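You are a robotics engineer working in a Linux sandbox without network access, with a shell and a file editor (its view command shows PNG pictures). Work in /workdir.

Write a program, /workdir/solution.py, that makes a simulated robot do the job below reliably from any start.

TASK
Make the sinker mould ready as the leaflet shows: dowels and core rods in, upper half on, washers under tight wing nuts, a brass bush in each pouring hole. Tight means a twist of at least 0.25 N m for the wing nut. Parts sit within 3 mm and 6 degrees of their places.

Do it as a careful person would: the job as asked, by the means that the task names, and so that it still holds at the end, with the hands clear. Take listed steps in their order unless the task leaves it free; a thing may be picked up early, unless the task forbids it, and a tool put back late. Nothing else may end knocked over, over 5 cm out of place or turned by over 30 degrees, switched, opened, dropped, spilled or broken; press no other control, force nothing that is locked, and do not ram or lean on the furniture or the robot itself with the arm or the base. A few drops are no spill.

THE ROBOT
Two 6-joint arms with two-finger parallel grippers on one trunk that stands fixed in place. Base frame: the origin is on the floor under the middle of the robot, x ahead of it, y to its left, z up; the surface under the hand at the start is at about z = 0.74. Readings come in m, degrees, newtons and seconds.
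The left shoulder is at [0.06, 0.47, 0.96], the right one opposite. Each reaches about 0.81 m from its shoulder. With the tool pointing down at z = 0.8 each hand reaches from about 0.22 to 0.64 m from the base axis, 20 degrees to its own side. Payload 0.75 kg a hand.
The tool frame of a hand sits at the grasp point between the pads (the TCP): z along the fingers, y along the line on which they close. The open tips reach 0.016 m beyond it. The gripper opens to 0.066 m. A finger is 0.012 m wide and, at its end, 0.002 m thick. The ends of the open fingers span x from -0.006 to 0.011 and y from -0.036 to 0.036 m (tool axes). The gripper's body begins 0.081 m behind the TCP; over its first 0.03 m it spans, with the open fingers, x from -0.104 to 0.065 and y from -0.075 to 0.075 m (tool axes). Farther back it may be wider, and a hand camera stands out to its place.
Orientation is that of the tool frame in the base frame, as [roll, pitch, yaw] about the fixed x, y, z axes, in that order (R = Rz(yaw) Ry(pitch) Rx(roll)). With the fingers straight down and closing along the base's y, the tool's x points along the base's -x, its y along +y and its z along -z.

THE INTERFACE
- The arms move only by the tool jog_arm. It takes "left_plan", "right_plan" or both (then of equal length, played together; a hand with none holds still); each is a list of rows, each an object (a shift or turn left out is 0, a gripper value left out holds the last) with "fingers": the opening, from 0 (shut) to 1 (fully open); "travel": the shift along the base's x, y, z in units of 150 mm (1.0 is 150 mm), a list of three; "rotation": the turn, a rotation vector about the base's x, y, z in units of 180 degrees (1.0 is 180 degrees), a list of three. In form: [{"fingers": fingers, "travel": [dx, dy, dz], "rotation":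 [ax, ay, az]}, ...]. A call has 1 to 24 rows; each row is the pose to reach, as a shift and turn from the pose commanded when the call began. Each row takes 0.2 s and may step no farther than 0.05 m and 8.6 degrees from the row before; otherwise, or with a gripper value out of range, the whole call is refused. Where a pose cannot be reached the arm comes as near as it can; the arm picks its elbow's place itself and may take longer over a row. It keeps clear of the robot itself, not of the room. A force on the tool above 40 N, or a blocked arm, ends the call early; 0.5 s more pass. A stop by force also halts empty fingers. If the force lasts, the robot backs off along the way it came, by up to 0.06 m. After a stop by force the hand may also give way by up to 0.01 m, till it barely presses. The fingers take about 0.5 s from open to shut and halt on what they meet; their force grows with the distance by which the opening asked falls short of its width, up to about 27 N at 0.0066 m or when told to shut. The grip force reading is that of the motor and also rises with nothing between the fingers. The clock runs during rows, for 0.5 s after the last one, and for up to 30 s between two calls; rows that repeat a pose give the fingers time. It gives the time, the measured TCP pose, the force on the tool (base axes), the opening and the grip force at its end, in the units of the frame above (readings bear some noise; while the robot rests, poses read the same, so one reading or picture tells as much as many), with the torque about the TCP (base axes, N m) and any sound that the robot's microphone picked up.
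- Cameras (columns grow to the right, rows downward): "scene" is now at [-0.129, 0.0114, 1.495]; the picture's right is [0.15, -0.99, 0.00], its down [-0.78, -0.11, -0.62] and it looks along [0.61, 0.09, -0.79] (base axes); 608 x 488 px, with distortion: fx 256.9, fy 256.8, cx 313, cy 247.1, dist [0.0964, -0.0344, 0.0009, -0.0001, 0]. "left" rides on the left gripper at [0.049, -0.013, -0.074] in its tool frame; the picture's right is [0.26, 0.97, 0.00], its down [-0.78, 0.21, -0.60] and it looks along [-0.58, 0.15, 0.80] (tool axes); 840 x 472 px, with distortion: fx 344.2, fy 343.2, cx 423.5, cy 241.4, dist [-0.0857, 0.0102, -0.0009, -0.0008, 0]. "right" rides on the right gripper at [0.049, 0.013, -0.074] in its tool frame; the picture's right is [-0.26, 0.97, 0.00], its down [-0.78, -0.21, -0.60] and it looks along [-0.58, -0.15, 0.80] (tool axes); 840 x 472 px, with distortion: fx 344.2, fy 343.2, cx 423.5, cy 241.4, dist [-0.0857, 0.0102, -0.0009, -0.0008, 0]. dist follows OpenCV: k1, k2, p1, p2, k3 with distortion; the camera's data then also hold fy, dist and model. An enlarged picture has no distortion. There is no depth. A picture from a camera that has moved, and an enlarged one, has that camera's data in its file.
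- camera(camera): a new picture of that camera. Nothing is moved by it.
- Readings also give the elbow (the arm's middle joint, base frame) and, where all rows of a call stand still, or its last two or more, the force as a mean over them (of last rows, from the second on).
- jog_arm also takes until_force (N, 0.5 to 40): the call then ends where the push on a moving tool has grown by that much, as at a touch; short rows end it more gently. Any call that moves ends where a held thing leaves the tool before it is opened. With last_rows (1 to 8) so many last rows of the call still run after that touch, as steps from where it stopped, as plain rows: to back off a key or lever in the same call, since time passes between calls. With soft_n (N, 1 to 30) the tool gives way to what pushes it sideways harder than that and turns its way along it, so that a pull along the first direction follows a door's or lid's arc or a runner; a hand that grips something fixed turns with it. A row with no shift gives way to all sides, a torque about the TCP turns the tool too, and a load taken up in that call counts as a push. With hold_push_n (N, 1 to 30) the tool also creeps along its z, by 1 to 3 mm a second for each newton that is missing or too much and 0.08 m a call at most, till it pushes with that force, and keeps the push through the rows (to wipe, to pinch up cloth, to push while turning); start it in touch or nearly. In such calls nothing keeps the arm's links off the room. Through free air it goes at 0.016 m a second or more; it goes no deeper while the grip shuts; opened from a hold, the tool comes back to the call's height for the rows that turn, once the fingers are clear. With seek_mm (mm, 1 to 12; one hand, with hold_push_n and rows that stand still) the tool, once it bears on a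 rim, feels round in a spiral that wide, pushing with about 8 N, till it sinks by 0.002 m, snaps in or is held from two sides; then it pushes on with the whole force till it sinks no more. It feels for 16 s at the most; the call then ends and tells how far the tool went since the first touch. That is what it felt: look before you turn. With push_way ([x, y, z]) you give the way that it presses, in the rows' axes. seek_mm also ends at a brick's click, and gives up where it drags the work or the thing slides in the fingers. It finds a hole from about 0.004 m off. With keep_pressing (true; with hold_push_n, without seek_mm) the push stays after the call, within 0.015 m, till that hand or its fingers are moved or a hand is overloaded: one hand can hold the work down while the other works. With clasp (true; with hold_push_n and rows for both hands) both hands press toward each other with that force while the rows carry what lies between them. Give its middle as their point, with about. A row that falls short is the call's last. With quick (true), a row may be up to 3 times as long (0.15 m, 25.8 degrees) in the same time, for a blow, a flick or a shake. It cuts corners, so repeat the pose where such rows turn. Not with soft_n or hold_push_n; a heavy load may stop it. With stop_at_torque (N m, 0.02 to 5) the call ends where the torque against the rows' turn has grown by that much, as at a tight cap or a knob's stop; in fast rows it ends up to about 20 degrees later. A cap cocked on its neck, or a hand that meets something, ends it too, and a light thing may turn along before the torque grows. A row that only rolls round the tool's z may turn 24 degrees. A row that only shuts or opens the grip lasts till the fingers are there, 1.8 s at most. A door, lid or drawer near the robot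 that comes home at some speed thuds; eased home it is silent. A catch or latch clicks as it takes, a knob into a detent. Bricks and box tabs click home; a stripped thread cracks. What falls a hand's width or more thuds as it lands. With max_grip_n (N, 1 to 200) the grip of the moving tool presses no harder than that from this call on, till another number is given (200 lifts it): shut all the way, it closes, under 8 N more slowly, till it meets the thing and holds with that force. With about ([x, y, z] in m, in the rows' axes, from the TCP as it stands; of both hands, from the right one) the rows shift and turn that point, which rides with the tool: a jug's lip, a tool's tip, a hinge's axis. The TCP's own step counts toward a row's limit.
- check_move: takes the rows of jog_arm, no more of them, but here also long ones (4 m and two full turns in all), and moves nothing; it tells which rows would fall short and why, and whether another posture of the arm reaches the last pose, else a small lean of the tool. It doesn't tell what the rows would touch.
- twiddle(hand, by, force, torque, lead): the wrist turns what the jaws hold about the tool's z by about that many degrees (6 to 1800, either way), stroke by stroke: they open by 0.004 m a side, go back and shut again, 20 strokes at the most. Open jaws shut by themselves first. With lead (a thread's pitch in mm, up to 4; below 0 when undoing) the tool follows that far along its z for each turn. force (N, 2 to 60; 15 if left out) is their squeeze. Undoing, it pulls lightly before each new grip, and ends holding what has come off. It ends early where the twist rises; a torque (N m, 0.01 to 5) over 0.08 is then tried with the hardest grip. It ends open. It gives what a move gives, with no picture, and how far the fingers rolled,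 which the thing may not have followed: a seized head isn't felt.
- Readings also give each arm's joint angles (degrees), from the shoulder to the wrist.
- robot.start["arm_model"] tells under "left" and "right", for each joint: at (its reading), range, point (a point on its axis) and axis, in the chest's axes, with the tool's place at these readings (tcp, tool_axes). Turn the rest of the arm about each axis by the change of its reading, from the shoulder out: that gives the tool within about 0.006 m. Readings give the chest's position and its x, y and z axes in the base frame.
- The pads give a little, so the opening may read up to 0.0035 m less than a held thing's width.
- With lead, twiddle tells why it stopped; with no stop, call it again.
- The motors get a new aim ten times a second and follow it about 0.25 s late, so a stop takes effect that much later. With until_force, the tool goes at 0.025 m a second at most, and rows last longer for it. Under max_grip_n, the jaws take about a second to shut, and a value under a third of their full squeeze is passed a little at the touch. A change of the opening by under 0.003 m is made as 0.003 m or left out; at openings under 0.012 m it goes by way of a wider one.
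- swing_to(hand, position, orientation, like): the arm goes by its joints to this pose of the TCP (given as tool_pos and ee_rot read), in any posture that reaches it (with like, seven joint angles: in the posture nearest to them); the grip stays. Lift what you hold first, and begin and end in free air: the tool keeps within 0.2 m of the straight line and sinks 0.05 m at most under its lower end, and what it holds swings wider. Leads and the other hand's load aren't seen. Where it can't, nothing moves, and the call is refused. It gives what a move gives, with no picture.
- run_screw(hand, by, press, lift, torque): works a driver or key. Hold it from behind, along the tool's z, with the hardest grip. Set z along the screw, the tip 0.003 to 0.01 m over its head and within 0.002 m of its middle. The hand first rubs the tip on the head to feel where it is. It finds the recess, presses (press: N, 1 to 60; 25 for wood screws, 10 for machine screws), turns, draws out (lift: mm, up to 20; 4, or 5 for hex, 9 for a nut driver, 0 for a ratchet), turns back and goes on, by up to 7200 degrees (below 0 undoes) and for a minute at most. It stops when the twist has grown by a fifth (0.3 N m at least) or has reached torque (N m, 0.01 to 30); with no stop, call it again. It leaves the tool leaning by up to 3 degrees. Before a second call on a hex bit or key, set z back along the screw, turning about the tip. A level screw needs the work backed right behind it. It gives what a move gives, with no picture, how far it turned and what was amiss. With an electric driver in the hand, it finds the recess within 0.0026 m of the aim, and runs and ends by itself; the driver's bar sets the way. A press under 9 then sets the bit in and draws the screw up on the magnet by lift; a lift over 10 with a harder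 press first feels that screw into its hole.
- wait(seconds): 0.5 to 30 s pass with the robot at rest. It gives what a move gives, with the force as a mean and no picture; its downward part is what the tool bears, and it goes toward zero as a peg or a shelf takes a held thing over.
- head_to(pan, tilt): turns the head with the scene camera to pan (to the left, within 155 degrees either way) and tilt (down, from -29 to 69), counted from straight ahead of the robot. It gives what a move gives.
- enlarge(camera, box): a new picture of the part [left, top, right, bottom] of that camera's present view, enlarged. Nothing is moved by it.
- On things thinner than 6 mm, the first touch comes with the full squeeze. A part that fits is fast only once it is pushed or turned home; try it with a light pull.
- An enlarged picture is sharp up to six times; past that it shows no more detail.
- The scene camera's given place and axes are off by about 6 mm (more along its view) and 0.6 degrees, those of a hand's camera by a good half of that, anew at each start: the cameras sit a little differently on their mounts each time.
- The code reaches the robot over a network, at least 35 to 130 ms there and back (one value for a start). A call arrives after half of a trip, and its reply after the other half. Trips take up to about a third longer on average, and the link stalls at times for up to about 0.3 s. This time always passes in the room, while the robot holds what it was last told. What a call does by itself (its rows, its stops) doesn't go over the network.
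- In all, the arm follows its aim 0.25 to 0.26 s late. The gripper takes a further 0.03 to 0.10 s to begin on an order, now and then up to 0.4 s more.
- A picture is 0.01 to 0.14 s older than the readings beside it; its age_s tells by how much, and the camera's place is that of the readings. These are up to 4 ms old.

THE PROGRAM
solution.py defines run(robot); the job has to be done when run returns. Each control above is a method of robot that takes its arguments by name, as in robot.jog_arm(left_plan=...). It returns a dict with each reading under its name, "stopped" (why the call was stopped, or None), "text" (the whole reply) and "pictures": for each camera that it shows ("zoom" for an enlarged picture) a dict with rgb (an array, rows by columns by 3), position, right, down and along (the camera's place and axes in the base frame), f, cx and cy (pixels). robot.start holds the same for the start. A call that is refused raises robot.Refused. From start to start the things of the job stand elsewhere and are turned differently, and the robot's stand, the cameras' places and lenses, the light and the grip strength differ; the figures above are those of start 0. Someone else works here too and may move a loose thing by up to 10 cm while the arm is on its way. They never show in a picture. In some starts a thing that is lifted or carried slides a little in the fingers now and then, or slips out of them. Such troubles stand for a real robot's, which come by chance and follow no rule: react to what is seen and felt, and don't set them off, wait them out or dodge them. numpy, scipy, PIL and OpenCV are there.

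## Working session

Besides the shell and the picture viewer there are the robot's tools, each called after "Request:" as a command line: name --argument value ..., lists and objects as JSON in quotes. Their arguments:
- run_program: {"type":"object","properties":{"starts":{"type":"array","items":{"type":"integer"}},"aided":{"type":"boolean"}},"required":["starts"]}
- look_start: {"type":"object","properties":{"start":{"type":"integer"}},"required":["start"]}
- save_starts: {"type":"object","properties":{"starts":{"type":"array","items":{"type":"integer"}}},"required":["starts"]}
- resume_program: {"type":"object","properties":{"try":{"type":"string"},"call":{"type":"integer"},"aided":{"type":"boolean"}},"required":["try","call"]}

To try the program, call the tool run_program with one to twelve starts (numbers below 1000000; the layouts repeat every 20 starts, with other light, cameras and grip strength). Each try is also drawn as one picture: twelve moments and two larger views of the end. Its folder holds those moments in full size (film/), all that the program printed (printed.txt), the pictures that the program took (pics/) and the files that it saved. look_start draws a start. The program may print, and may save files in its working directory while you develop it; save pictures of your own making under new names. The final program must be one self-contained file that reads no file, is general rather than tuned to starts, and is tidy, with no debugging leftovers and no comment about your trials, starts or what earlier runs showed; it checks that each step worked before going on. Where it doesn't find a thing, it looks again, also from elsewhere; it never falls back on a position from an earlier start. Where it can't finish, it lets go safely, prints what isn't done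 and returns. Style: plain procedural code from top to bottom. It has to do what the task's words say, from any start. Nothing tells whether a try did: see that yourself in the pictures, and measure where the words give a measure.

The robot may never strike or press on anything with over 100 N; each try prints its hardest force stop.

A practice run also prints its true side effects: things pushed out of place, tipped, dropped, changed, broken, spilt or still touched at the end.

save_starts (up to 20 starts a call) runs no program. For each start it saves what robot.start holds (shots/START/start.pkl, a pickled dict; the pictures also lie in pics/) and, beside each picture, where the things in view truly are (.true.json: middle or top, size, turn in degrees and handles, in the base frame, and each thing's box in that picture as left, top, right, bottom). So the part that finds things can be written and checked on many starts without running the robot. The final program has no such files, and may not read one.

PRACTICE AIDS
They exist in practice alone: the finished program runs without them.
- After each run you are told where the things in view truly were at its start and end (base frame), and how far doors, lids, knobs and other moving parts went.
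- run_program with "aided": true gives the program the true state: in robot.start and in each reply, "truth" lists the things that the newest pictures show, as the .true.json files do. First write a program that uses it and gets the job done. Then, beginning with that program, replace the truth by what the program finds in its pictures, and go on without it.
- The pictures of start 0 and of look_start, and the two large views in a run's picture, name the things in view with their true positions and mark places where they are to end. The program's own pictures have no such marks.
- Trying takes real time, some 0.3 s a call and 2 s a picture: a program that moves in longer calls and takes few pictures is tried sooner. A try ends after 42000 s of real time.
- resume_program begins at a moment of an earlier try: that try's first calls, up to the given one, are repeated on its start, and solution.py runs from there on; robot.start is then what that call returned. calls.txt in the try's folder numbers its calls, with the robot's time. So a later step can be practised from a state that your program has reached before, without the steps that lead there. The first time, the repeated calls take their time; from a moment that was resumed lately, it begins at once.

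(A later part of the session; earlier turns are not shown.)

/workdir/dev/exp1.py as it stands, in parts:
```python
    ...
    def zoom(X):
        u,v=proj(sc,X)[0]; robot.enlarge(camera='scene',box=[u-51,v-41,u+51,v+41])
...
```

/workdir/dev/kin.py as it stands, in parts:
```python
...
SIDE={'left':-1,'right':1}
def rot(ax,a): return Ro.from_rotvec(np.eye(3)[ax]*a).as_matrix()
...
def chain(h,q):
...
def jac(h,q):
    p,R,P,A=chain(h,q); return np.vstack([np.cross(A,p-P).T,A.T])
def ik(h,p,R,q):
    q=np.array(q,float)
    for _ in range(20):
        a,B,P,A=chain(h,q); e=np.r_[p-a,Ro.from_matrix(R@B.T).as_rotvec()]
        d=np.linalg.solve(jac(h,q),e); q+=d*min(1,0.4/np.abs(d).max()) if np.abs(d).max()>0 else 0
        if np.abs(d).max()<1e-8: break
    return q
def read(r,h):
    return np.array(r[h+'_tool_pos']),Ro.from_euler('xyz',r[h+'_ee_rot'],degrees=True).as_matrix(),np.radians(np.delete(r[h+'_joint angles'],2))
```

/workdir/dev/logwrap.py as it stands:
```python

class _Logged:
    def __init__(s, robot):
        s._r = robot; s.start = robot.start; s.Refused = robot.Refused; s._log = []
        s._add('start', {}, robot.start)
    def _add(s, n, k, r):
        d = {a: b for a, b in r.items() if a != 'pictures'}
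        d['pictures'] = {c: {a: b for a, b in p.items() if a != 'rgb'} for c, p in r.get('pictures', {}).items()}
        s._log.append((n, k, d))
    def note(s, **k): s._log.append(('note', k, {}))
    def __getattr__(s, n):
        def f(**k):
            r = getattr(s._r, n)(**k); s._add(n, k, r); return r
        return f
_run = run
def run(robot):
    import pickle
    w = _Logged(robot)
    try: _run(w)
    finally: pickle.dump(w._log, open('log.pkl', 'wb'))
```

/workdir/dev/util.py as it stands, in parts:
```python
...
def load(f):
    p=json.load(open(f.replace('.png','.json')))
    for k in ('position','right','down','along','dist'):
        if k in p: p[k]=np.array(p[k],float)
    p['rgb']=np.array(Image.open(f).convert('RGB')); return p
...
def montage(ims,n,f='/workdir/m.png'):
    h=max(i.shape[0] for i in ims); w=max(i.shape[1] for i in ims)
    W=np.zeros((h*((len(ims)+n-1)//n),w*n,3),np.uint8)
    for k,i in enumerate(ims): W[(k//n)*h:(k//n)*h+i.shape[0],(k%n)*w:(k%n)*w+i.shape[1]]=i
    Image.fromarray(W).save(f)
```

```bash
cd /workdir/dev; cat > an2.py <<'E'
from kin import *
import pickle,sys
np.set_printoptions(precision=1,suppress=True,linewidth=200)
L=pickle.load(open(f'../runs/005_start3/log.pkl','rb'))
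J=[(L[i-1],k) for i,(n,k,r) in enumerate(L) if n=='note' and k['h']=='left']
r=J[6][0][2]; print(r['stopped'],[l for l in r['text'].split('\n') if not l.startswith(('right','chest','head'))], [k for k in r if not k.startswith(('right','left_'))])
p0=None
for (n,k,r),c in J[24:82]:
    p,R,q=read(r,'left')
    if p0 is None: p0=p;c0=c['p'];print(p,np.degrees(q))
    print((c['p']-c0)*1e3,(p-p0)*1e3,r['left_ee_rot'][:2],end=' | ')
E
python3 an2.py | tr -s ' '; python3 -c "
from util import *
fs=sorted(glob.glob('../runs/005_start3/pics/*left.png'));gs=sorted(glob.glob('../runs/005_start3/pics/*right.png'));z=sorted(glob.glob('../runs/005_start3/pics/*zoom.png'))
montage([load(f)['rgb'] for f in [fs[2],fs[7],fs[22],gs[2],z[3],z[6]]],2)"
```

```text
None ['time: 19.0', 'left_tool_pos: [0.483, 0.1758, 0.9426]', 'left_ee_rot: [179.4, -22.8, -179.9]', 'left_wrist_force: [-10.1, 7.6, -1.2]', 'left_moment: [-0.07, -0.24, 0.07]', 'left_opening: 0.066', 'left_finger_force: 0.0', 'left_joint angles: [30.6, 59.6, 0.0, 17.7, 13.0, 122.3, 35.6]', 'left_elbow: [0.309, 0.3229, 1.06]', 'left hand out of reach, approached as far as the arm can: row 2 (row 2: the arm is stretched; short by 0.016 m and 1.0 degrees)', "left joints allow a turn about the tool's z of: [210.0, -140.0]"] ['stopped', 'text', 'time', 'left hand out of reach, approached as far as the arm can', "left joints allow a turn about the tool's z of", 'chest position', 'chest axes', 'head pan, tilt', 'truth', 'pictures']
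[0.5 0.2 0.8] [37.4 34.1 81. -5.2 61.2 39.7]
[0. 0. 0.] [0. 0. 0.] [178.7, 5.7] | [1.5 0. 0. ] [0.1 0.1 0.2] [178.7, 5.7] | [3. 0. 0.] [ 0.7 -0.2 1.1] [178.7, 5.8] | [4.5 0. 0. ] [ 3.1 -0.5 3.3] [178.9, 6.1] | [6. 0. 0.] [ 4.8 -1.3 5.6] [179.0, 6.3] | [7.5 0. 0. ] [ 6.7 -1.6 7.6] [179.2, 6.5] | [9. 0. 0.] [ 8.1 -1.1 8.5] [179.2, 6.6] | [7.5 0. 0. ] [ 8.7 -1.3 9.4] [179.3, 6.6] | [6. 0. 0.] [ 8.7 -1.4 9.4] [179.3, 6.6] | [4.5 0. 0. ] [ 6.9 -1.5 8.3] [179.1, 6.5] | [3. 0. 0.] [ 5.3 -0.9 6.3] [179.0, 6.2] | [1.5 0. 0. ] [ 3.3 -0.1 3.7] [178.8, 6.0] | [0. 0. 0.] [ 2.3 -0.4 3.2] [178.8, 6.0] | [-1.5 0. 0. ] [-0.3 -0.5 1.2] [178.7, 5.7] | [-3. 0. 0.] [-2.5 0.9 -1.5] [178.5, 5.5] | [-4.5 0. 0. ] [-3.8 0.2 -1.2] [178.5, 5.4] | [-4.5 1.5 0. ] [-4.4 0.5 -2. ] [178.5, 5.5] | [-4.5 3. 0. ] [-4.8 0.8 -1.3] [178.5, 5.5] | [-4.5 4.5 0. ] [-5.4 2.6 -1.5] [178.5, 5.5] | [-4.5 6. 0. ] [-5.1 4.3 -1.4] [178.5, 5.5] | [-4.5 7.5 0. ] [-4.7 5.6 -1.6] [178.5, 5.5] | [-4.5 9. 0. ] [-4.9 7.1 -1.7] [178.5, 5.5] | [-4.5 7.5 0. ] [-5. 7.2 -1.6] [178.5, 5.5] | [-4.5 6. 0. ] [-4.9 7.1 -1.4] [178.6, 5.6] | [-4.5 4.5 0. ] [-5.3 6.4 -1.1] [178.6, 5.6] | [-4.5 3. 0. ] [-6.2 4.3 -0.5] [178.6, 5.6] | [-4.5 1.5 0. ] [-5.3 2.6 1.7] [178.8, 5.8] | [-4.5 -0. 0. ] [-4.4 1. 3.6] [178.9, 6.0] | [-4.5 -1.5 0. ] [-5.2 -1. 4.6] [178.9, 6.1] | [-4.5 -3. 0. ] [-4.7 -2.5 6.3] [179.1, 6.2] | [-4.5 -4.5 0. ] [-3.7 -4.3 8.8] [179.2, 6.4] | [-4.5 -4.5 1.5] [-3.6 -4.4 8.9] [179.2, 6.4] | [-4.5 -4.5 3. ] [-4. -3.8 9.5] [179.1, 6.3] | [-4.5 -4.5 4.5] [-4.2 -3.6 9.7] [179.0, 6.2] | [-4.5 -4.5 6. ] [-4.6 -4.1 9.9] [178.9, 6.1] | [-4.5 -4.5 7.5] [-4.8 -4. 10.1] [178.9, 6.0] | [-4.5 -4.5 9. ] [-4.4 -4.2 11.9] [178.8, 6.0] | [-4.5 -4.5 7.5] [-4.3 -4.3 12.1] [178.8, 6.0] | [-4.5 -4.5 6. ] [-3.9 -4.7 12.3] [178.9, 6.1] | [-4.5 -4.5 4.5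] [-3.5 -5.1 12.8] [179.0, 6.2] | [-4.5 -4.5 3. ] [-2.7 -6.1 12.8] [179.3, 6.5] | [-4.5 -4.5 1.5] [-2.6 -6.3 12.7] [179.3, 6.6] | [-4.5 -4.5 0. ] [-2.3 -6.4 12.1] [179.5, 6.7] | [-4.5 -4.5 -1.5] [-2.3 -6.5 11.9] [179.5, 6.8] | [-4.5 -4.5 -3. ] [-1.8 -6.9 11.6] [179.6, 6.9] | [-4.5 -4.5 -4.5] [-1.6 -7.1 11. ] [179.7, 7.0] | [-4.5 -4.5 -4.5] [-1.5 -6.8 9.6] [179.7, 7.2] | [-4.5 -4.5 -4.5] [-2.6 -5.7 9.1] [179.6, 6.9] | [-4.5 -4.5 -4.5] [-2.3 -5.4 9.1] [179.5, 7.0] | [-4.5 -4.5 -4.5] [-2.8 -5.5 9. ] [179.5, 7.1] | [-4.5 -4.5 -4.5] [-3. -5.5 8.9] [179.4, 6.9] | [-4.5 -4.5 -4.5] [-3. -5.6 8.9] [179.3, 6.9] | [-4.5 -4.5 -4.5] [-3. -5.7 8.8] [179.2, 6.9] | [-4.5 -4.5 -4.5] [-2.8 -6.9 8.8] [179.5, 7.0] | [-4.5 -4.5 -4.5] [-3.8 -7. 8.7] [179.3, 6.8] | [-4.5 -4.5 -4.5] [-3.6 -6.9 8.7] [179.3, 6.8] | [-4.5 -4.5 -4.5] [-3.6 -6.9 8.6] [179.3, 6.8] | [-4.5 -4.5 -4.5] [-3.6 -6.9 8.5] [179.3, 6.8] | 
```

View /workdir/m.png

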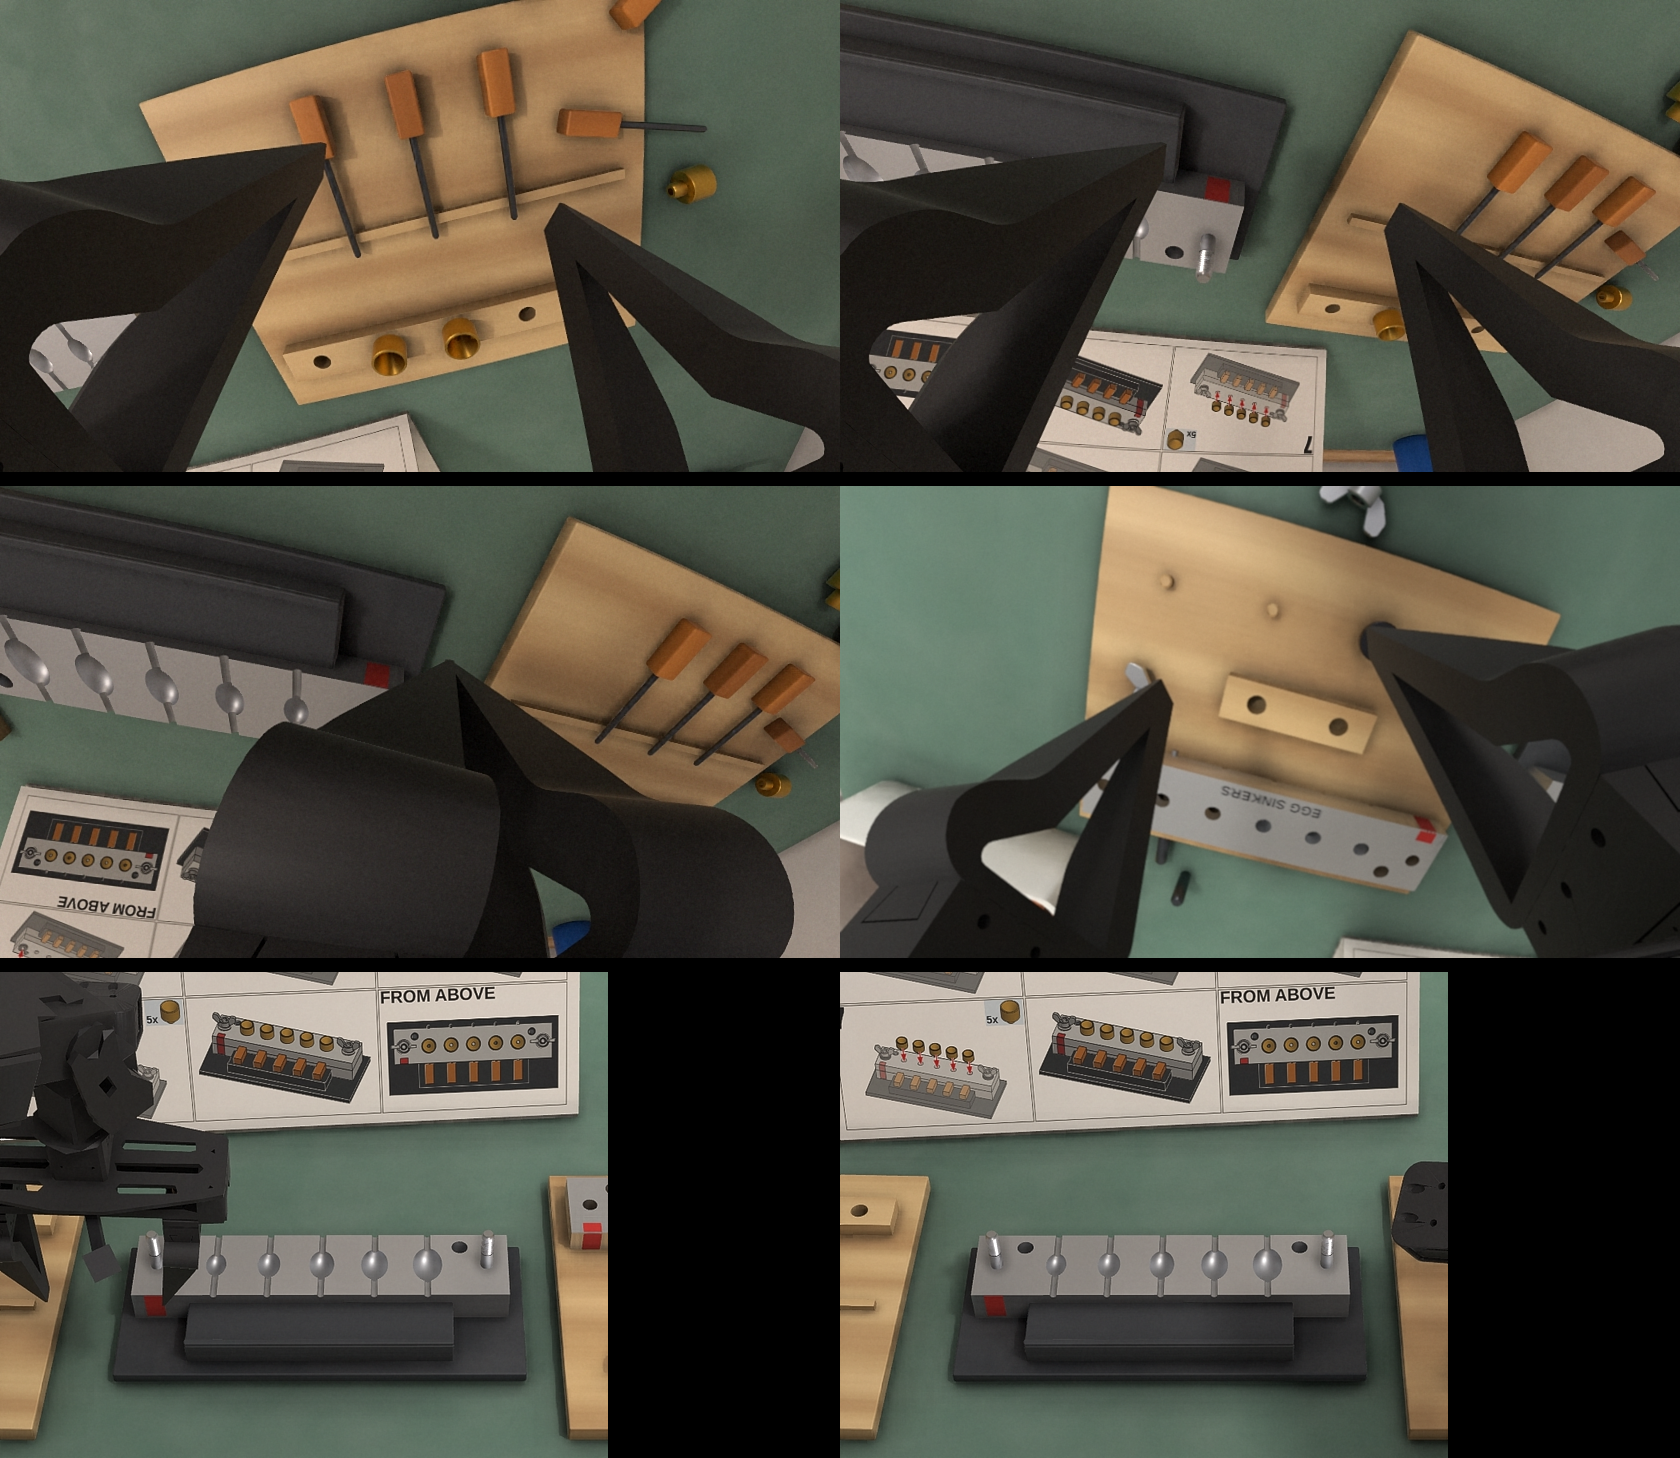

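```bash
cd /workdir/dev
cat > exp2.py <<'E'
DOWN=np.diag([-1.,1,-1])
def ori(yaw,tilt=0,roll=0): return rot(2,np.radians(yaw))@rot(1,np.radians(tilt))@rot(0,np.radians(roll))@DOWN
def run(robot):
    cmd={}
    rng=np.random.default_rng(1)
    def go(h,p,R,n=None,hold=0,tag=None,step=0.03,**k):
        p=np.array(p,float); p0,R0_=cmd[h]; d=p-p0; w=Ro.from_matrix(R@R0_.T).as_rotvec()
        n=n or int(max(1,np.ceil(np.linalg.norm(d)/step),np.ceil(np.degrees(np.linalg.norm(w))/8)))
        rows=[dict(travel=list(d*min(i,n)/n/0.15),rotation=list(w*min(i,n)/n/np.pi),**k) for i in range(1,n+1+hold)]
        r=robot.jog_arm(**{h+'_plan':rows}); cmd[h]=(p,R); robot.note(h=h,p=p,R=R,tag=tag)
        if r['stopped'] or 'reach' in r['text']: print('STOP',h,p,r['text']); raise SystemError
        return r
    for h in SIDE:
        p=[0.25,-0.47*SIDE[h],1.05]
        r=robot.swing_to(hand=h,position=p,orientation=[180,0,180]); cmd[h]=(np.array(p),DOWN)
    h='left'
    r=go(h,[0.42,0.15,0.87],ori(-20))
    q=ik(h,*cmd[h],read(r,h)[2])
    for j,st in enumerate([0.08,0.3,0.2,0.1,0.12,0.15]):
        for k in [1]*10+[0]*2+[-1]*12:
            q[j]+=np.radians(st*k); go(h,*chain(h,q)[:2],tag=j)
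    for i in range(60):
        q+=np.radians(rng.choice([-1,1],6)*np.array([1,3,2,1,1.5,1.5])*rng.uniform(1,1.5,6)) 
        p,R=chain(h,q)[:2]
        if p[2]<0.84 or p[2]>0.98 or np.hypot(p[0]-0.42,p[1]-.15)>0.07: q=ik(h,np.array([0.42,0.15,0.9]),ori(-20),q)
        go(h,*chain(h,q)[:2],tag='rnd',n=3+3*(i%2))
    B=np.array(robot.start['truth'][0]['centre']);a=robot.start['truth'][0]['yaw']
    s=B+rot(2,np.radians(a))@[-0.105,0.021,0]
    R=ori(0)
    go(h,[s[0],s[1],0.87],R); r=go(h,[s[0],s[1],0.795],R,step=0.01); robot.camera(camera=h)
    r=go(h,*cmd[h],fingers=0,hold=3);print(r['left_opening'],r['left_tool_pos']); robot.camera(camera=h)
    for i in range(13):
        r=go(h,cmd[h][0]+[-0.003,0.01,0],R,n=2);print(r['left_tool_pos'],r['left_wrist_force'],r['left_opening'])
    go(h,*cmd[h],fingers=1,hold=3); go(h,cmd[h][0]+[0,0,0.1],R)
E
cat kin.py exp2.py logwrap.py > ../solution.py
```

```text
(no output)
```

Request:
run_program --starts '[2,22]' --aided true

```text
start 2: the program crashed; ended at 227 s after 214 calls; force stops 0; side effects: mould base is still touched; picture: runs/006_start2/film.png
truly, at the start (base frame, m): sinker mould base middle [0.462, 0.137, 0.77], turned 39.0 degrees; core rod middle [0.521, 0.541, 0.758], turned 91.0 degrees; brass sprue bush middle [0.435, 0.594, 0.751], turned -56.0 degrees; core rod middle [0.448, 0.463, 0.758], turned -90.0 degrees; brass sprue bush middle [0.521, 0.498, 0.763], turned -88.0 degrees; core rod middle [0.448, 0.417, 0.758], turned -90.0 degrees; brass sprue bush middle [0.559, 0.418, 0.765], turned -90.0 degrees; core rod middle [0.449, 0.371, 0.758], turned -90.0 degrees; brass sprue bush middle [0.527, 0.331, 0.763], turned 7.0 degrees; core rod middle [0.449, 0.325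, 0.758], turned -90.0 degrees; brass sprue bush middle [0.6, 0.542, 0.763], turned -67.0 degrees; upper mould half middle [0.555, -0.175, 0.76], turned -90.0 degrees; steel dowel middle [0.368, -0.205, 0.755], turned -1.0 degrees; thick washer middle [0.425, -0.085, 0.761], turned -90.0 degrees; steel dowel middle [0.492, -0.115, 0.767], turned 84.0 degrees; thick washer middle [0.425, -0.145, 0.761], turned -90.0 degrees
truly, at the end (base frame, m): sinker mould base middle [0.461, 0.138, 0.77], turned 39.0 degrees; core rod middle [0.521, 0.541, 0.758], turned 91.0 degrees; brass sprue bush middle [0.435, 0.594, 0.751], turned -56.0 degrees; core rod middle [0.448, 0.463, 0.758], turned -90.0 degrees; brass sprue bush middle [0.521, 0.498, 0.763], turned -88.0 degrees; core rod middle [0.448, 0.417, 0.758], turned -90.0 degrees; brass sprue bush middle [0.559, 0.418, 0.765], turned -90.0 degrees; core rod middle [0.449, 0.371, 0.758], turned -90.0 degrees; brass sprue bush middle [0.527, 0.331, 0.763], turned 7.0 degrees; core rod middle [0.449, 0.325, 0.758], turned -90.0 degrees; brass sprue bush middle [0.6, 0.542, 0.763], turned -67.0 degrees; upper mould half middle [0.555, -0.175, 0.76], turned -90.0 degrees; steel dowel middle [0.368, -0.205, 0.755], turned -1.0 degrees; thick washer middle [0.425, -0.085, 0.761], turned -90.0 degrees; steel dowel middle [0.492, -0.115, 0.767], turned 84.0 degrees; thick washer middle [0.425, -0.145, 0.761], turned -90.0 degrees
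0.0057 [0.3656, 0.0901, 0.7917]
[0.365, 0.0905, 0.7909] [11.7, -18.6, 3.5] 0.0054
STOP left [0.36118395 0.10724142 0.795     ] time: 227.1
left_tool_pos: [0.3549, 0.1025, 0.7878]
left_ee_rot: [179.8, -0.7, 179.5]
left_wrist_force: [3.2, -2.5, 3.4]
left_moment: [0.22, 0.18, 0.0]
left_opening: 0.0
left_finger_force: 16.7
left_joint angles: [51.1, 37.4, 0.0, 88.3, 0.6, 55.0, 50.2]
left_elbow: [0.2041, 0.2918, 1.1619]
right_tool_pos: [0.2495, -0.4701, 1.0472]
right_ee_rot: [-180.0, -0.5, 180.0]
right_wrist_force: [-0.1, 0.2, 0.4]
right_moment: [-0.02, -0.02, 0.01]
right_opening: 0.0659
right_finger_force: 0.0
right_joint angles: [-0.1, -32.0, 0.0, 121.8, 0.0, 90.7, -0.2]
right_elbow: [-0.0489, -0.4699, 1.246]
left joints allow a turn about the tool's z of: [220.0, -120.0]
chest position: [-0.0, 0.0, 0.9601]
chest axes: [[1.0, 0.0, 0.0001], [0.0, 1.0, 0.0], [-0.0001, 0.0, 1.0]]
head pan, tilt: [15.5, 54.4]
stopped in row 2 (left hand): the held thing left the tool; the commanded pose is now the measured one
Traceback (most recent call last):
  File "solution.py", line 79, in run
    try: _run(w)
         ~~~~^^^
  File "solution.py", line 59, in run
    r=go(h,cmd[h][0]+[-0.003,0.01,0],R,n=2);print(r['left_tool_pos'],r['left_wrist_force'],r['left_opening'])
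  File "solution.py", line 37, in go
    if r['stopped'] or 'reach' in r['text']: print('STOP',h,p,r['text']); raise SystemError
                                                                          ^^^^^^^^^^^^^^^^^
SystemError

start 22: the program crashed; ended at 230 s after 214 calls; force stops 0; side effects: none; picture: runs/006_start22/film.png
truly, at the start (base frame, m): sinker mould base middle [0.462, 0.137, 0.77], turned 39.0 degrees; core rod middle [0.521, 0.541, 0.758], turned 91.0 degrees; brass sprue bush middle [0.435, 0.594, 0.751], turned -56.0 degrees; core rod middle [0.448, 0.463, 0.758], turned -90.0 degrees; brass sprue bush middle [0.521, 0.498, 0.763], turned -88.0 degrees; core rod middle [0.448, 0.417, 0.758], turned -90.0 degrees; brass sprue bush middle [0.559, 0.418, 0.765], turned -90.0 degrees; core rod middle [0.449, 0.371, 0.758], turned -90.0 degrees; brass sprue bush middle [0.527, 0.331, 0.763], turned 7.0 degrees; core rod middle [0.449, 0.325, 0.758], turned -90.0 degrees; brass sprue bush middle [0.6, 0.542, 0.763], turned -67.0 degrees; upper mould half middle [0.555, -0.175, 0.76], turned -90.0 degrees; steel dowel middle [0.368, -0.205, 0.755], turned -1.0 degrees; thick washer middle [0.425, -0.085, 0.761], turned -90.0 degrees; steel dowel middle [0.492, -0.115, 0.767], turned 84.0 degrees; thick washer middle [0.425, -0.145, 0.761], turned -90.0 degrees
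truly, at the end (base frame, m): sinker mould base middle [0.461, 0.139, 0.77], turned 39.0 degrees; core rod middle [0.521, 0.541, 0.758], turned 91.0 degrees; brass sprue bush middle [0.435, 0.594, 0.751], turned -56.0 degrees; core rod middle [0.448, 0.463, 0.758], turned -90.0 degrees; brass sprue bush middle [0.521, 0.498, 0.763], turned -88.0 degrees; core rod middle [0.448, 0.417, 0.758], turned -90.0 degrees; brass sprue bush middle [0.559, 0.418, 0.765], turned -90.0 degrees; core rod middle [0.449, 0.371, 0.758], turned -90.0 degrees; core rod middle [0.449, 0.325, 0.758], turned -90.0 degrees; brass sprue bush middle [0.6, 0.542, 0.763], turned -67.0 degrees; upper mould half middle [0.555, -0.175, 0.76], turned -90.0 degrees; steel dowel middle [0.368, -0.205, 0.755], turned -1.0 degrees; thick washer middle [0.425, -0.085, 0.761], turned -90.0 degrees; steel dowel middle [0.492, -0.115, 0.767], turned 84.0 degrees; thick washer middle [0.425, -0.145, 0.761], turned -90.0 degrees; wing nut middle [0.367, -0.268, 0.748], turned -114.0 degrees
0.0054 [0.3653, 0.0905, 0.7912]
[0.3648, 0.0909, 0.791] [11.4, -18.8, 3.7] 0.0054
STOP left [0.36118395 0.10724142 0.795     ] time: 230.2
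left_tool_pos: [0.3542, 0.1003, 0.788]
left_ee_rot: [179.9, -0.7, 179.3]
left_wrist_force: [-3.7, 5.6, -0.2]
left_moment: [-0.24, -0.17, 0.02]
left_opening: 0.0
left_finger_force: 22.9
left_joint angles: [51.2, 37.5, 0.0, 88.0, 0.7, 55.1, 50.1]
left_elbow: [0.204, 0.2908, 1.162]
right_tool_pos: [0.2496, -0.4699, 1.0473]
right_ee_rot: [-179.9, -0.7, -180.0]
right_wrist_force: [-0.2, 0.0, 0.5]
right_moment: [0.0, 0.02, -0.01]
right_opening: 0.066
right_finger_force: 0.1
right_joint angles: [0.2, -31.9, 0.0, 121.7, -0.1, 90.9, 0.1]
right_elbow: [-0.0481, -0.47, 1.2459]
left joints allow a turn about the tool's z of: [220.0, -120.0]
chest position: [-0.0001, -0.0001, 0.9601]
chest axes: [[1.0, 0.0, 0.0], [0.0, 1.0, 0.0], [0.0, 0.0, 1.0]]
head pan, tilt: [14.5, 47.2]
stopped in row 2 (left hand): the held thing left the tool; the commanded pose is now the measured one
Traceback (most recent call last):
  File "solution.py", line 79, in run
    try: _run(w)
         ~~~~^^^
  File "solution.py", line 59, in run
    r=go(h,cmd[h][0]+[-0.003,0.01,0],R,n=2);print(r['left_tool_pos'],r['left_wrist_force'],r['left_opening'])
  File "solution.py", line 37, in go
    if r['stopped'] or 'reach' in r['text']: print('STOP',h,p,r['text']); raise SystemError
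                                                                          ^^^^^^^^^^^^^^^^^
SystemError
```

```bash
cd /workdir/dev; cat > an3.py <<'E'
from kin import *
import pickle,sys
np.set_printoptions(precision=2,suppress=True,linewidth=250)
for st in (2,22):
  L=pickle.load(open(f'../runs/006_start{st}/log.pkl','rb'))
  D={}
  for i,(n,k,r) in enumerate(L):
    if n=='note' and k['tag'] is not None:
        h=k['h'];r=L[i-1][2];p,R,q=read(r,h);qm=ik(h,p,R,q);qc=ik(h,k['p'],k['R'],q)
        D.setdefault(k['tag'],[]).append(np.degrees([qc,qm,q]))
  for j in range(6):
    A=np.array(D[j]); 
    if st==2: print(j,'moved',A[:,1,j]-A[0,1,j]); 
    print(j,'off  ',A[:,0,j]-A[:,1,j], 'others ptp',np.ptp(A[:,1],axis=0))
  A=np.array(D['rnd']); dq=np.diff(A[:,1],axis=0); off=(A[:,0]-A[:,1])[1:]
  print('ik-read',(A[:,1]-A[:,2]).mean(0),(A[:,1]-A[:,2]).std(0))
  for j in range(6):
    print(j,[(round(off[m,j].mean(),2).item(),round(off[m,j].std(),3).item()) for sg in (1,-1) for par in (0,1) for m in [(dq[:,j]*sg>0.3)&(np.arange(len(dq))%2==par)]])
E
python3 an3.py | tr -s ' '
python3 - <<'E'
s=open('exp2.py').read()
a=s.index("    q=ik(h,*cmd[h]"); b=s.index("    B=np.array")
s=s[:a]+s[b:]
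s=s.replace("0.795],R,step","0.790],R,step").replace("R=ori(0)","R=ori(17)").replace("fingers=0,hold=3","fingers=0.2,hold=3")
open('exp3.py','w').write(s)
E
cat kin.py exp3.py logwrap.py > ../solution.py
```

```text
0 moved [ 0. 0.03 0.15 0.17 0.27 0.28 0.31 0.43 0.49 0.52 0.51 0.53 0.54 0.54 0.54 0.52 0.35 0.28 0.25 0.22 0.21 0.15 0.07 -0.06]
0 off [ 0.07 0.12 0.09 0.14 0.12 0.19 0.24 0.2 0.22 0.27 0.28 0.26 0.17 0.09 0.01 -0.05 0.04 0.04 -0.01 -0.07 -0.13 -0.16 -0.16 -0.1 ] others ptp [0.6 0.44 0.72 0.11 0.46 0.61]
1 moved [0. 0.31 0.36 0.92 1.01 1.7 1.8 1.75 2.28 2.28 2.26 2.34 2.37 2.38 2.4 2.39 2.4 2.39 2.35 2.35 2.36 1.83 1.72 1.44]
1 off [-0.32 -0.33 -0.08 -0.34 -0.13 -0.52 -0.32 0.03 -0.2 0.11 0.12 0.04 -0.29 -0.6 -0.92 -1.21 -1.52 -1.81 -2.07 -2.36 -2.68 -2.45 -2.64 -2.66] others ptp [0.09 2.4 0.41 0.25 0.63 0.35]
2 moved [ 0. -0.14 0.13 0.35 0.47 0.59 0.73 0.88 0.98 1.63 1.73 1.75 1.72 1.66 1.66 1.54 1.18 0.75 0.6 0.64 0.27 0.14 0. -0.11]
2 off [-0.22 0.13 0.05 0.04 0.11 0.2 0.25 0.3 0.41 -0.05 -0.14 -0.16 -0.33 -0.48 -0.67 -0.75 -0.6 -0.37 -0.41 -0.66 -0.49 -0.56 -0.62 -0.7 ] others ptp [0.13 0.45 1.89 0.28 0.43 0.5 ]
3 moved [ 0. -0.04 -0.04 -0.03 -0.07 0.37 0.37 0.47 0.92 0.92 0.88 0.88 0.88 0.84 0.8 0.8 0.41 0.41 0.41 0.41 0.03 0.03 0.03 0.03]
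3 off [ 0.03 0.17 0.27 0.36 0.5 0.16 0.26 0.26 -0.09 0.01 0.05 0.05 -0.05 -0.11 -0.17 -0.27 0.02 -0.08 -0.18 -0.28 -0. -0.1 -0.2 -0.3 ] others ptp [0.21 0.36 0.4 0.99 0.29 0.33]
4 moved [ 0. 0.01 -0. 0.41 0.43 0.47 0.46 0.45 0.77 0.94 0.93 0.97 0.99 0.95 0.81 0.85 0.9 0.89 0.91 0.67 0.05 0.11 0.23 0.24]
4 off [ 0.14 0.24 0.38 0.08 0.19 0.27 0.4 0.53 0.33 0.28 0.29 0.25 0.11 0.03 0.05 -0.11 -0.28 -0.39 -0.54 -0.41 0.09 -0.09 -0.33 -0.46] others ptp [0.12 0.23 0.42 0.54 0.99 0.51]
5 moved [ 0. 0.01 0.4 0.4 0.41 0.84 0.84 0.98 1.12 1.12 1.11 1.12 1.08 1.12 1.11 1.1 0.71 0.7 0.56 0.06 0.09 0.08 -0.01 -0.3 ]
5 off [ 0.1 0.25 0.01 0.15 0.29 0.01 0.17 0.17 0.18 0.34 0.34 0.34 0.22 0.04 -0.1 -0.25 -0. -0.14 -0.16 0.19 0.02 -0.12 -0.19 -0.05] others ptp [0.13 0.18 0.49 0.12 0.48 1.42]
ik-read [ 0.01 -0.12 0.1 -0.02 -0.03 0.06] [0.04 0.04 0.06 0.04 0.05 0.05]
0 [(0.13, 0.09), (0.2, 0.151), (-0.11, 0.08), (-0.16, 0.148)]
1 [(-0.27, 0.133), (-0.22, 0.12), (-2.62, 0.227), (-2.5, 0.21)]
2 [(0.05, 0.274), (0.08, 0.291), (-0.76, 0.211), (-0.82, 0.333)]
3 [(0.07, 0.115), (0.08, 0.139), (-0.15, 0.101), (-0.16, 0.139)]
4 [(0.27, 0.188), (0.25, 0.256), (-0.23, 0.235), (-0.25, 0.226)]
5 [(0.2, 0.146), (0.23, 0.17), (-0.11, 0.2), (-0.15, 0.252)]
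0 off [ 0.2 0.17 0.21 0.21 0.17 0.2 0.22 0.16 0.22 0.23 0.22 0.2 0.12 0.04 -0.05 -0.13 -0.13 -0.11 -0.01 -0.06 -0.15 -0.21 -0.2 -0.2 ] others ptp [0.73 0.58 0.72 0.22 0.57 0.42]
1 off [-0.44 -0.21 -0.28 -0.04 -0.33 -0.08 -0.11 -0.13 -0.14 -0.23 -0.26 -0.28 -0.6 -0.9 -1.21 -1.53 -1.84 -2.11 -2.43 -2.68 -2.8 -2.58 -2.73 -2.86] others ptp [0.2 2.6 0.52 0.27 0.67 0.25]
2 off [ 0.12 -0.04 -0.18 -0.01 0.19 -0.12 0.03 0.23 0.41 0.28 0.23 0.19 -0.01 -0.05 -0.27 -0.48 -0.35 -0.37 -0.54 -0.61 -0.75 -0.87 -0.81 -0.71] others ptp [0.16 0.72 1.74 0.25 0.59 0.49]
3 off [ 0.12 0.22 0.36 0.46 0.03 0.13 0.26 -0.22 -0.13 0.01 0.01 0.01 -0.15 -0.25 -0.35 -0.06 -0.16 -0.26 0.02 -0.08 -0.18 -0.28 -0.03 -0.09] others ptp [0.22 0.38 0.45 1.15 0.18 0.41]
4 off [-0.01 0.09 0.17 0.31 0.44 0.05 0.12 0.24 0.33 0.47 0.47 0.49 0.37 0.23 0.12 -0. -0.12 -0.25 -0.19 -0.31 0.13 0.06 -0.08 -0.1 ] others ptp [0.11 0.29 0.54 0.16 0.89 0.15]
5 off [ 0.23 0.39 0.12 0.28 0.03 0.18 0.33 0.19 0.24 0.06 0.07 0.07 -0.08 -0.23 -0.09 -0.24 -0.38 -0.14 -0.29 0.04 -0.1 -0.25 -0.14 -0.3 ] others ptp [0.07 0.17 0.44 0.1 0.34 1.52]
ik-read [ 0.01 -0.12 0.11 -0.02 -0.02 0.07] [0.03 0.05 0.06 0.04 0.06 0.06]
0 [(0.14, 0.105), (0.12, 0.138), (-0.15, 0.123), (-0.23, 0.098)]
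1 [(-0.18, 0.095), (-0.21, 0.144), (-2.53, 0.164), (-2.53, 0.198)]
2 [(0.1, 0.247), (0.1, 0.269), (-0.87, 0.236), (-0.63, 0.27)]
3 [(0.09, 0.12), (0.12, 0.072), (-0.17, 0.139), (-0.12, 0.106)]
4 [(0.23, 0.195), (0.23, 0.282), (-0.27, 0.242), (-0.39, 0.141)]
5 [(0.2, 0.18), (0.14, 0.22), (-0.22, 0.235), (-0.28, 0.153)]
```

Request:
run_program --starts '[2]' --aided true

```text
start 2: the program crashed; ended at 20 s after 10 calls; force stops 0; side effects: mould base is still touched; picture: runs/007_start2/film.png
truly, at the start (base frame, m): sinker mould base middle [0.462, 0.137, 0.77], turned 39.0 degrees; core rod middle [0.521, 0.541, 0.758], turned 91.0 degrees; brass sprue bush middle [0.435, 0.594, 0.751], turned -56.0 degrees; core rod middle [0.448, 0.463, 0.758], turned -90.0 degrees; brass sprue bush middle [0.521, 0.498, 0.763], turned -88.0 degrees; core rod middle [0.448, 0.417, 0.758], turned -90.0 degrees; brass sprue bush middle [0.559, 0.418, 0.765], turned -90.0 degrees; core rod middle [0.449, 0.371, 0.758], turned -90.0 degrees; brass sprue bush middle [0.527, 0.331, 0.763], turned 7.0 degrees; core rod middle [0.449, 0.325, 0.758], turned -90.0 degrees; brass sprue bush middle [0.6, 0.542, 0.763], turned -67.0 degrees; upper mould half middle [0.555, -0.175, 0.76], turned -90.0 degrees; steel dowel middle [0.368, -0.205, 0.755], turned -1.0 degrees; thick washer middle [0.425, -0.085, 0.761], turned -90.0 degrees; steel dowel middle [0.492, -0.115, 0.767], turned 84.0 degrees; thick washer middle [0.425, -0.145, 0.761], turned -90.0 degrees
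truly, at the end (base frame, m): sinker mould base middle [0.463, 0.136, 0.77], turned 40.0 degrees; brass sprue bush middle [0.435, 0.594, 0.751], turned -56.0 degrees; core rod middle [0.448, 0.463, 0.758], turned -90.0 degrees; core rod middle [0.448, 0.417, 0.758], turned -90.0 degrees; core rod middle [0.449, 0.371, 0.758], turned -90.0 degrees; brass sprue bush middle [0.527, 0.331, 0.763], turned 7.0 degrees; core rod middle [0.449, 0.325, 0.758], turned -90.0 degrees; upper mould half middle [0.555, -0.175, 0.76], turned -90.0 degrees; steel dowel middle [0.368, -0.205, 0.755], turned -1.0 degrees; thick washer middle [0.425, -0.085, 0.761], turned -90.0 degrees; steel dowel middle [0.492, -0.115, 0.767], turned 84.0 degrees; thick washer middle [0.425, -0.145, 0.761], turned -90.0 degrees; wing nut middle [0.367, -0.268, 0.748], turned -114.0 degrees; wing nut middle [0.334, -0.151, 0.748], turned -151.0 degrees; mould nut board middle [0.49, -0.175, 0.751], turned -90.0 degrees; mould rod board middle [0.494, 0.417, 0.751], turned -90.0 degrees
0.0292 [0.3606, 0.0943, 0.7876]
[0.3593, 0.0957, 0.7873] [3.2, -9.2, 9.7] 0.0267
STOP left [0.36118395 0.10724142 0.79      ] time: 20.2
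left_tool_pos: [0.3539, 0.0989, 0.7873]
left_ee_rot: [-180.0, -0.6, -163.9]
left_wrist_force: [-3.1, 4.4, 0.0]
left_moment: [-0.25, -0.14, 0.01]
left_opening: 0.0138
left_finger_force: 1.1
left_joint angles: [51.4, 37.5, 0.0, 88.0, 0.7, 54.6, 67.1]
left_elbow: [0.2029, 0.2901, 1.1621]
right_tool_pos: [0.25, -0.4694, 1.0463]
right_ee_rot: [179.8, -0.9, -179.9]
right_wrist_force: [-0.4, 0.3, -0.3]
right_moment: [-0.13, 0.0, -0.05]
right_opening: 0.0659
right_finger_force: 0.0
right_joint angles: [0.0, -31.6, 0.0, 121.7, 0.2, 90.9, -0.1]
right_elbow: [-0.047, -0.47, 1.247]
left joints allow a turn about the tool's z of: [240.0, -100.0]
chest position: [-0.0, 0.0, 0.9601]
chest axes: [[1.0, 0.0, 0.0], [0.0, 1.0, 0.0], [0.0, 0.0, 1.0]]
head pan, tilt: [15.5, 54.4]
stopped in row 2 (left hand): the held thing left the tool; the commanded pose is now the measured one
Traceback (most recent call last):
  File "solution.py", line 70, in run
    try: _run(w)
         ~~~~^^^
  File "solution.py", line 50, in run
    r=go(h,cmd[h][0]+[-0.003,0.01,0],R,n=2);print(r['left_tool_pos'],r['left_wrist_force'],r['left_opening'])
  File "solution.py", line 37, in go
    if r['stopped'] or 'reach' in r['text']: print('STOP',h,p,r['text']); raise SystemError
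                                                                          ^^^^^^^^^^^^^^^^^
SystemError
```

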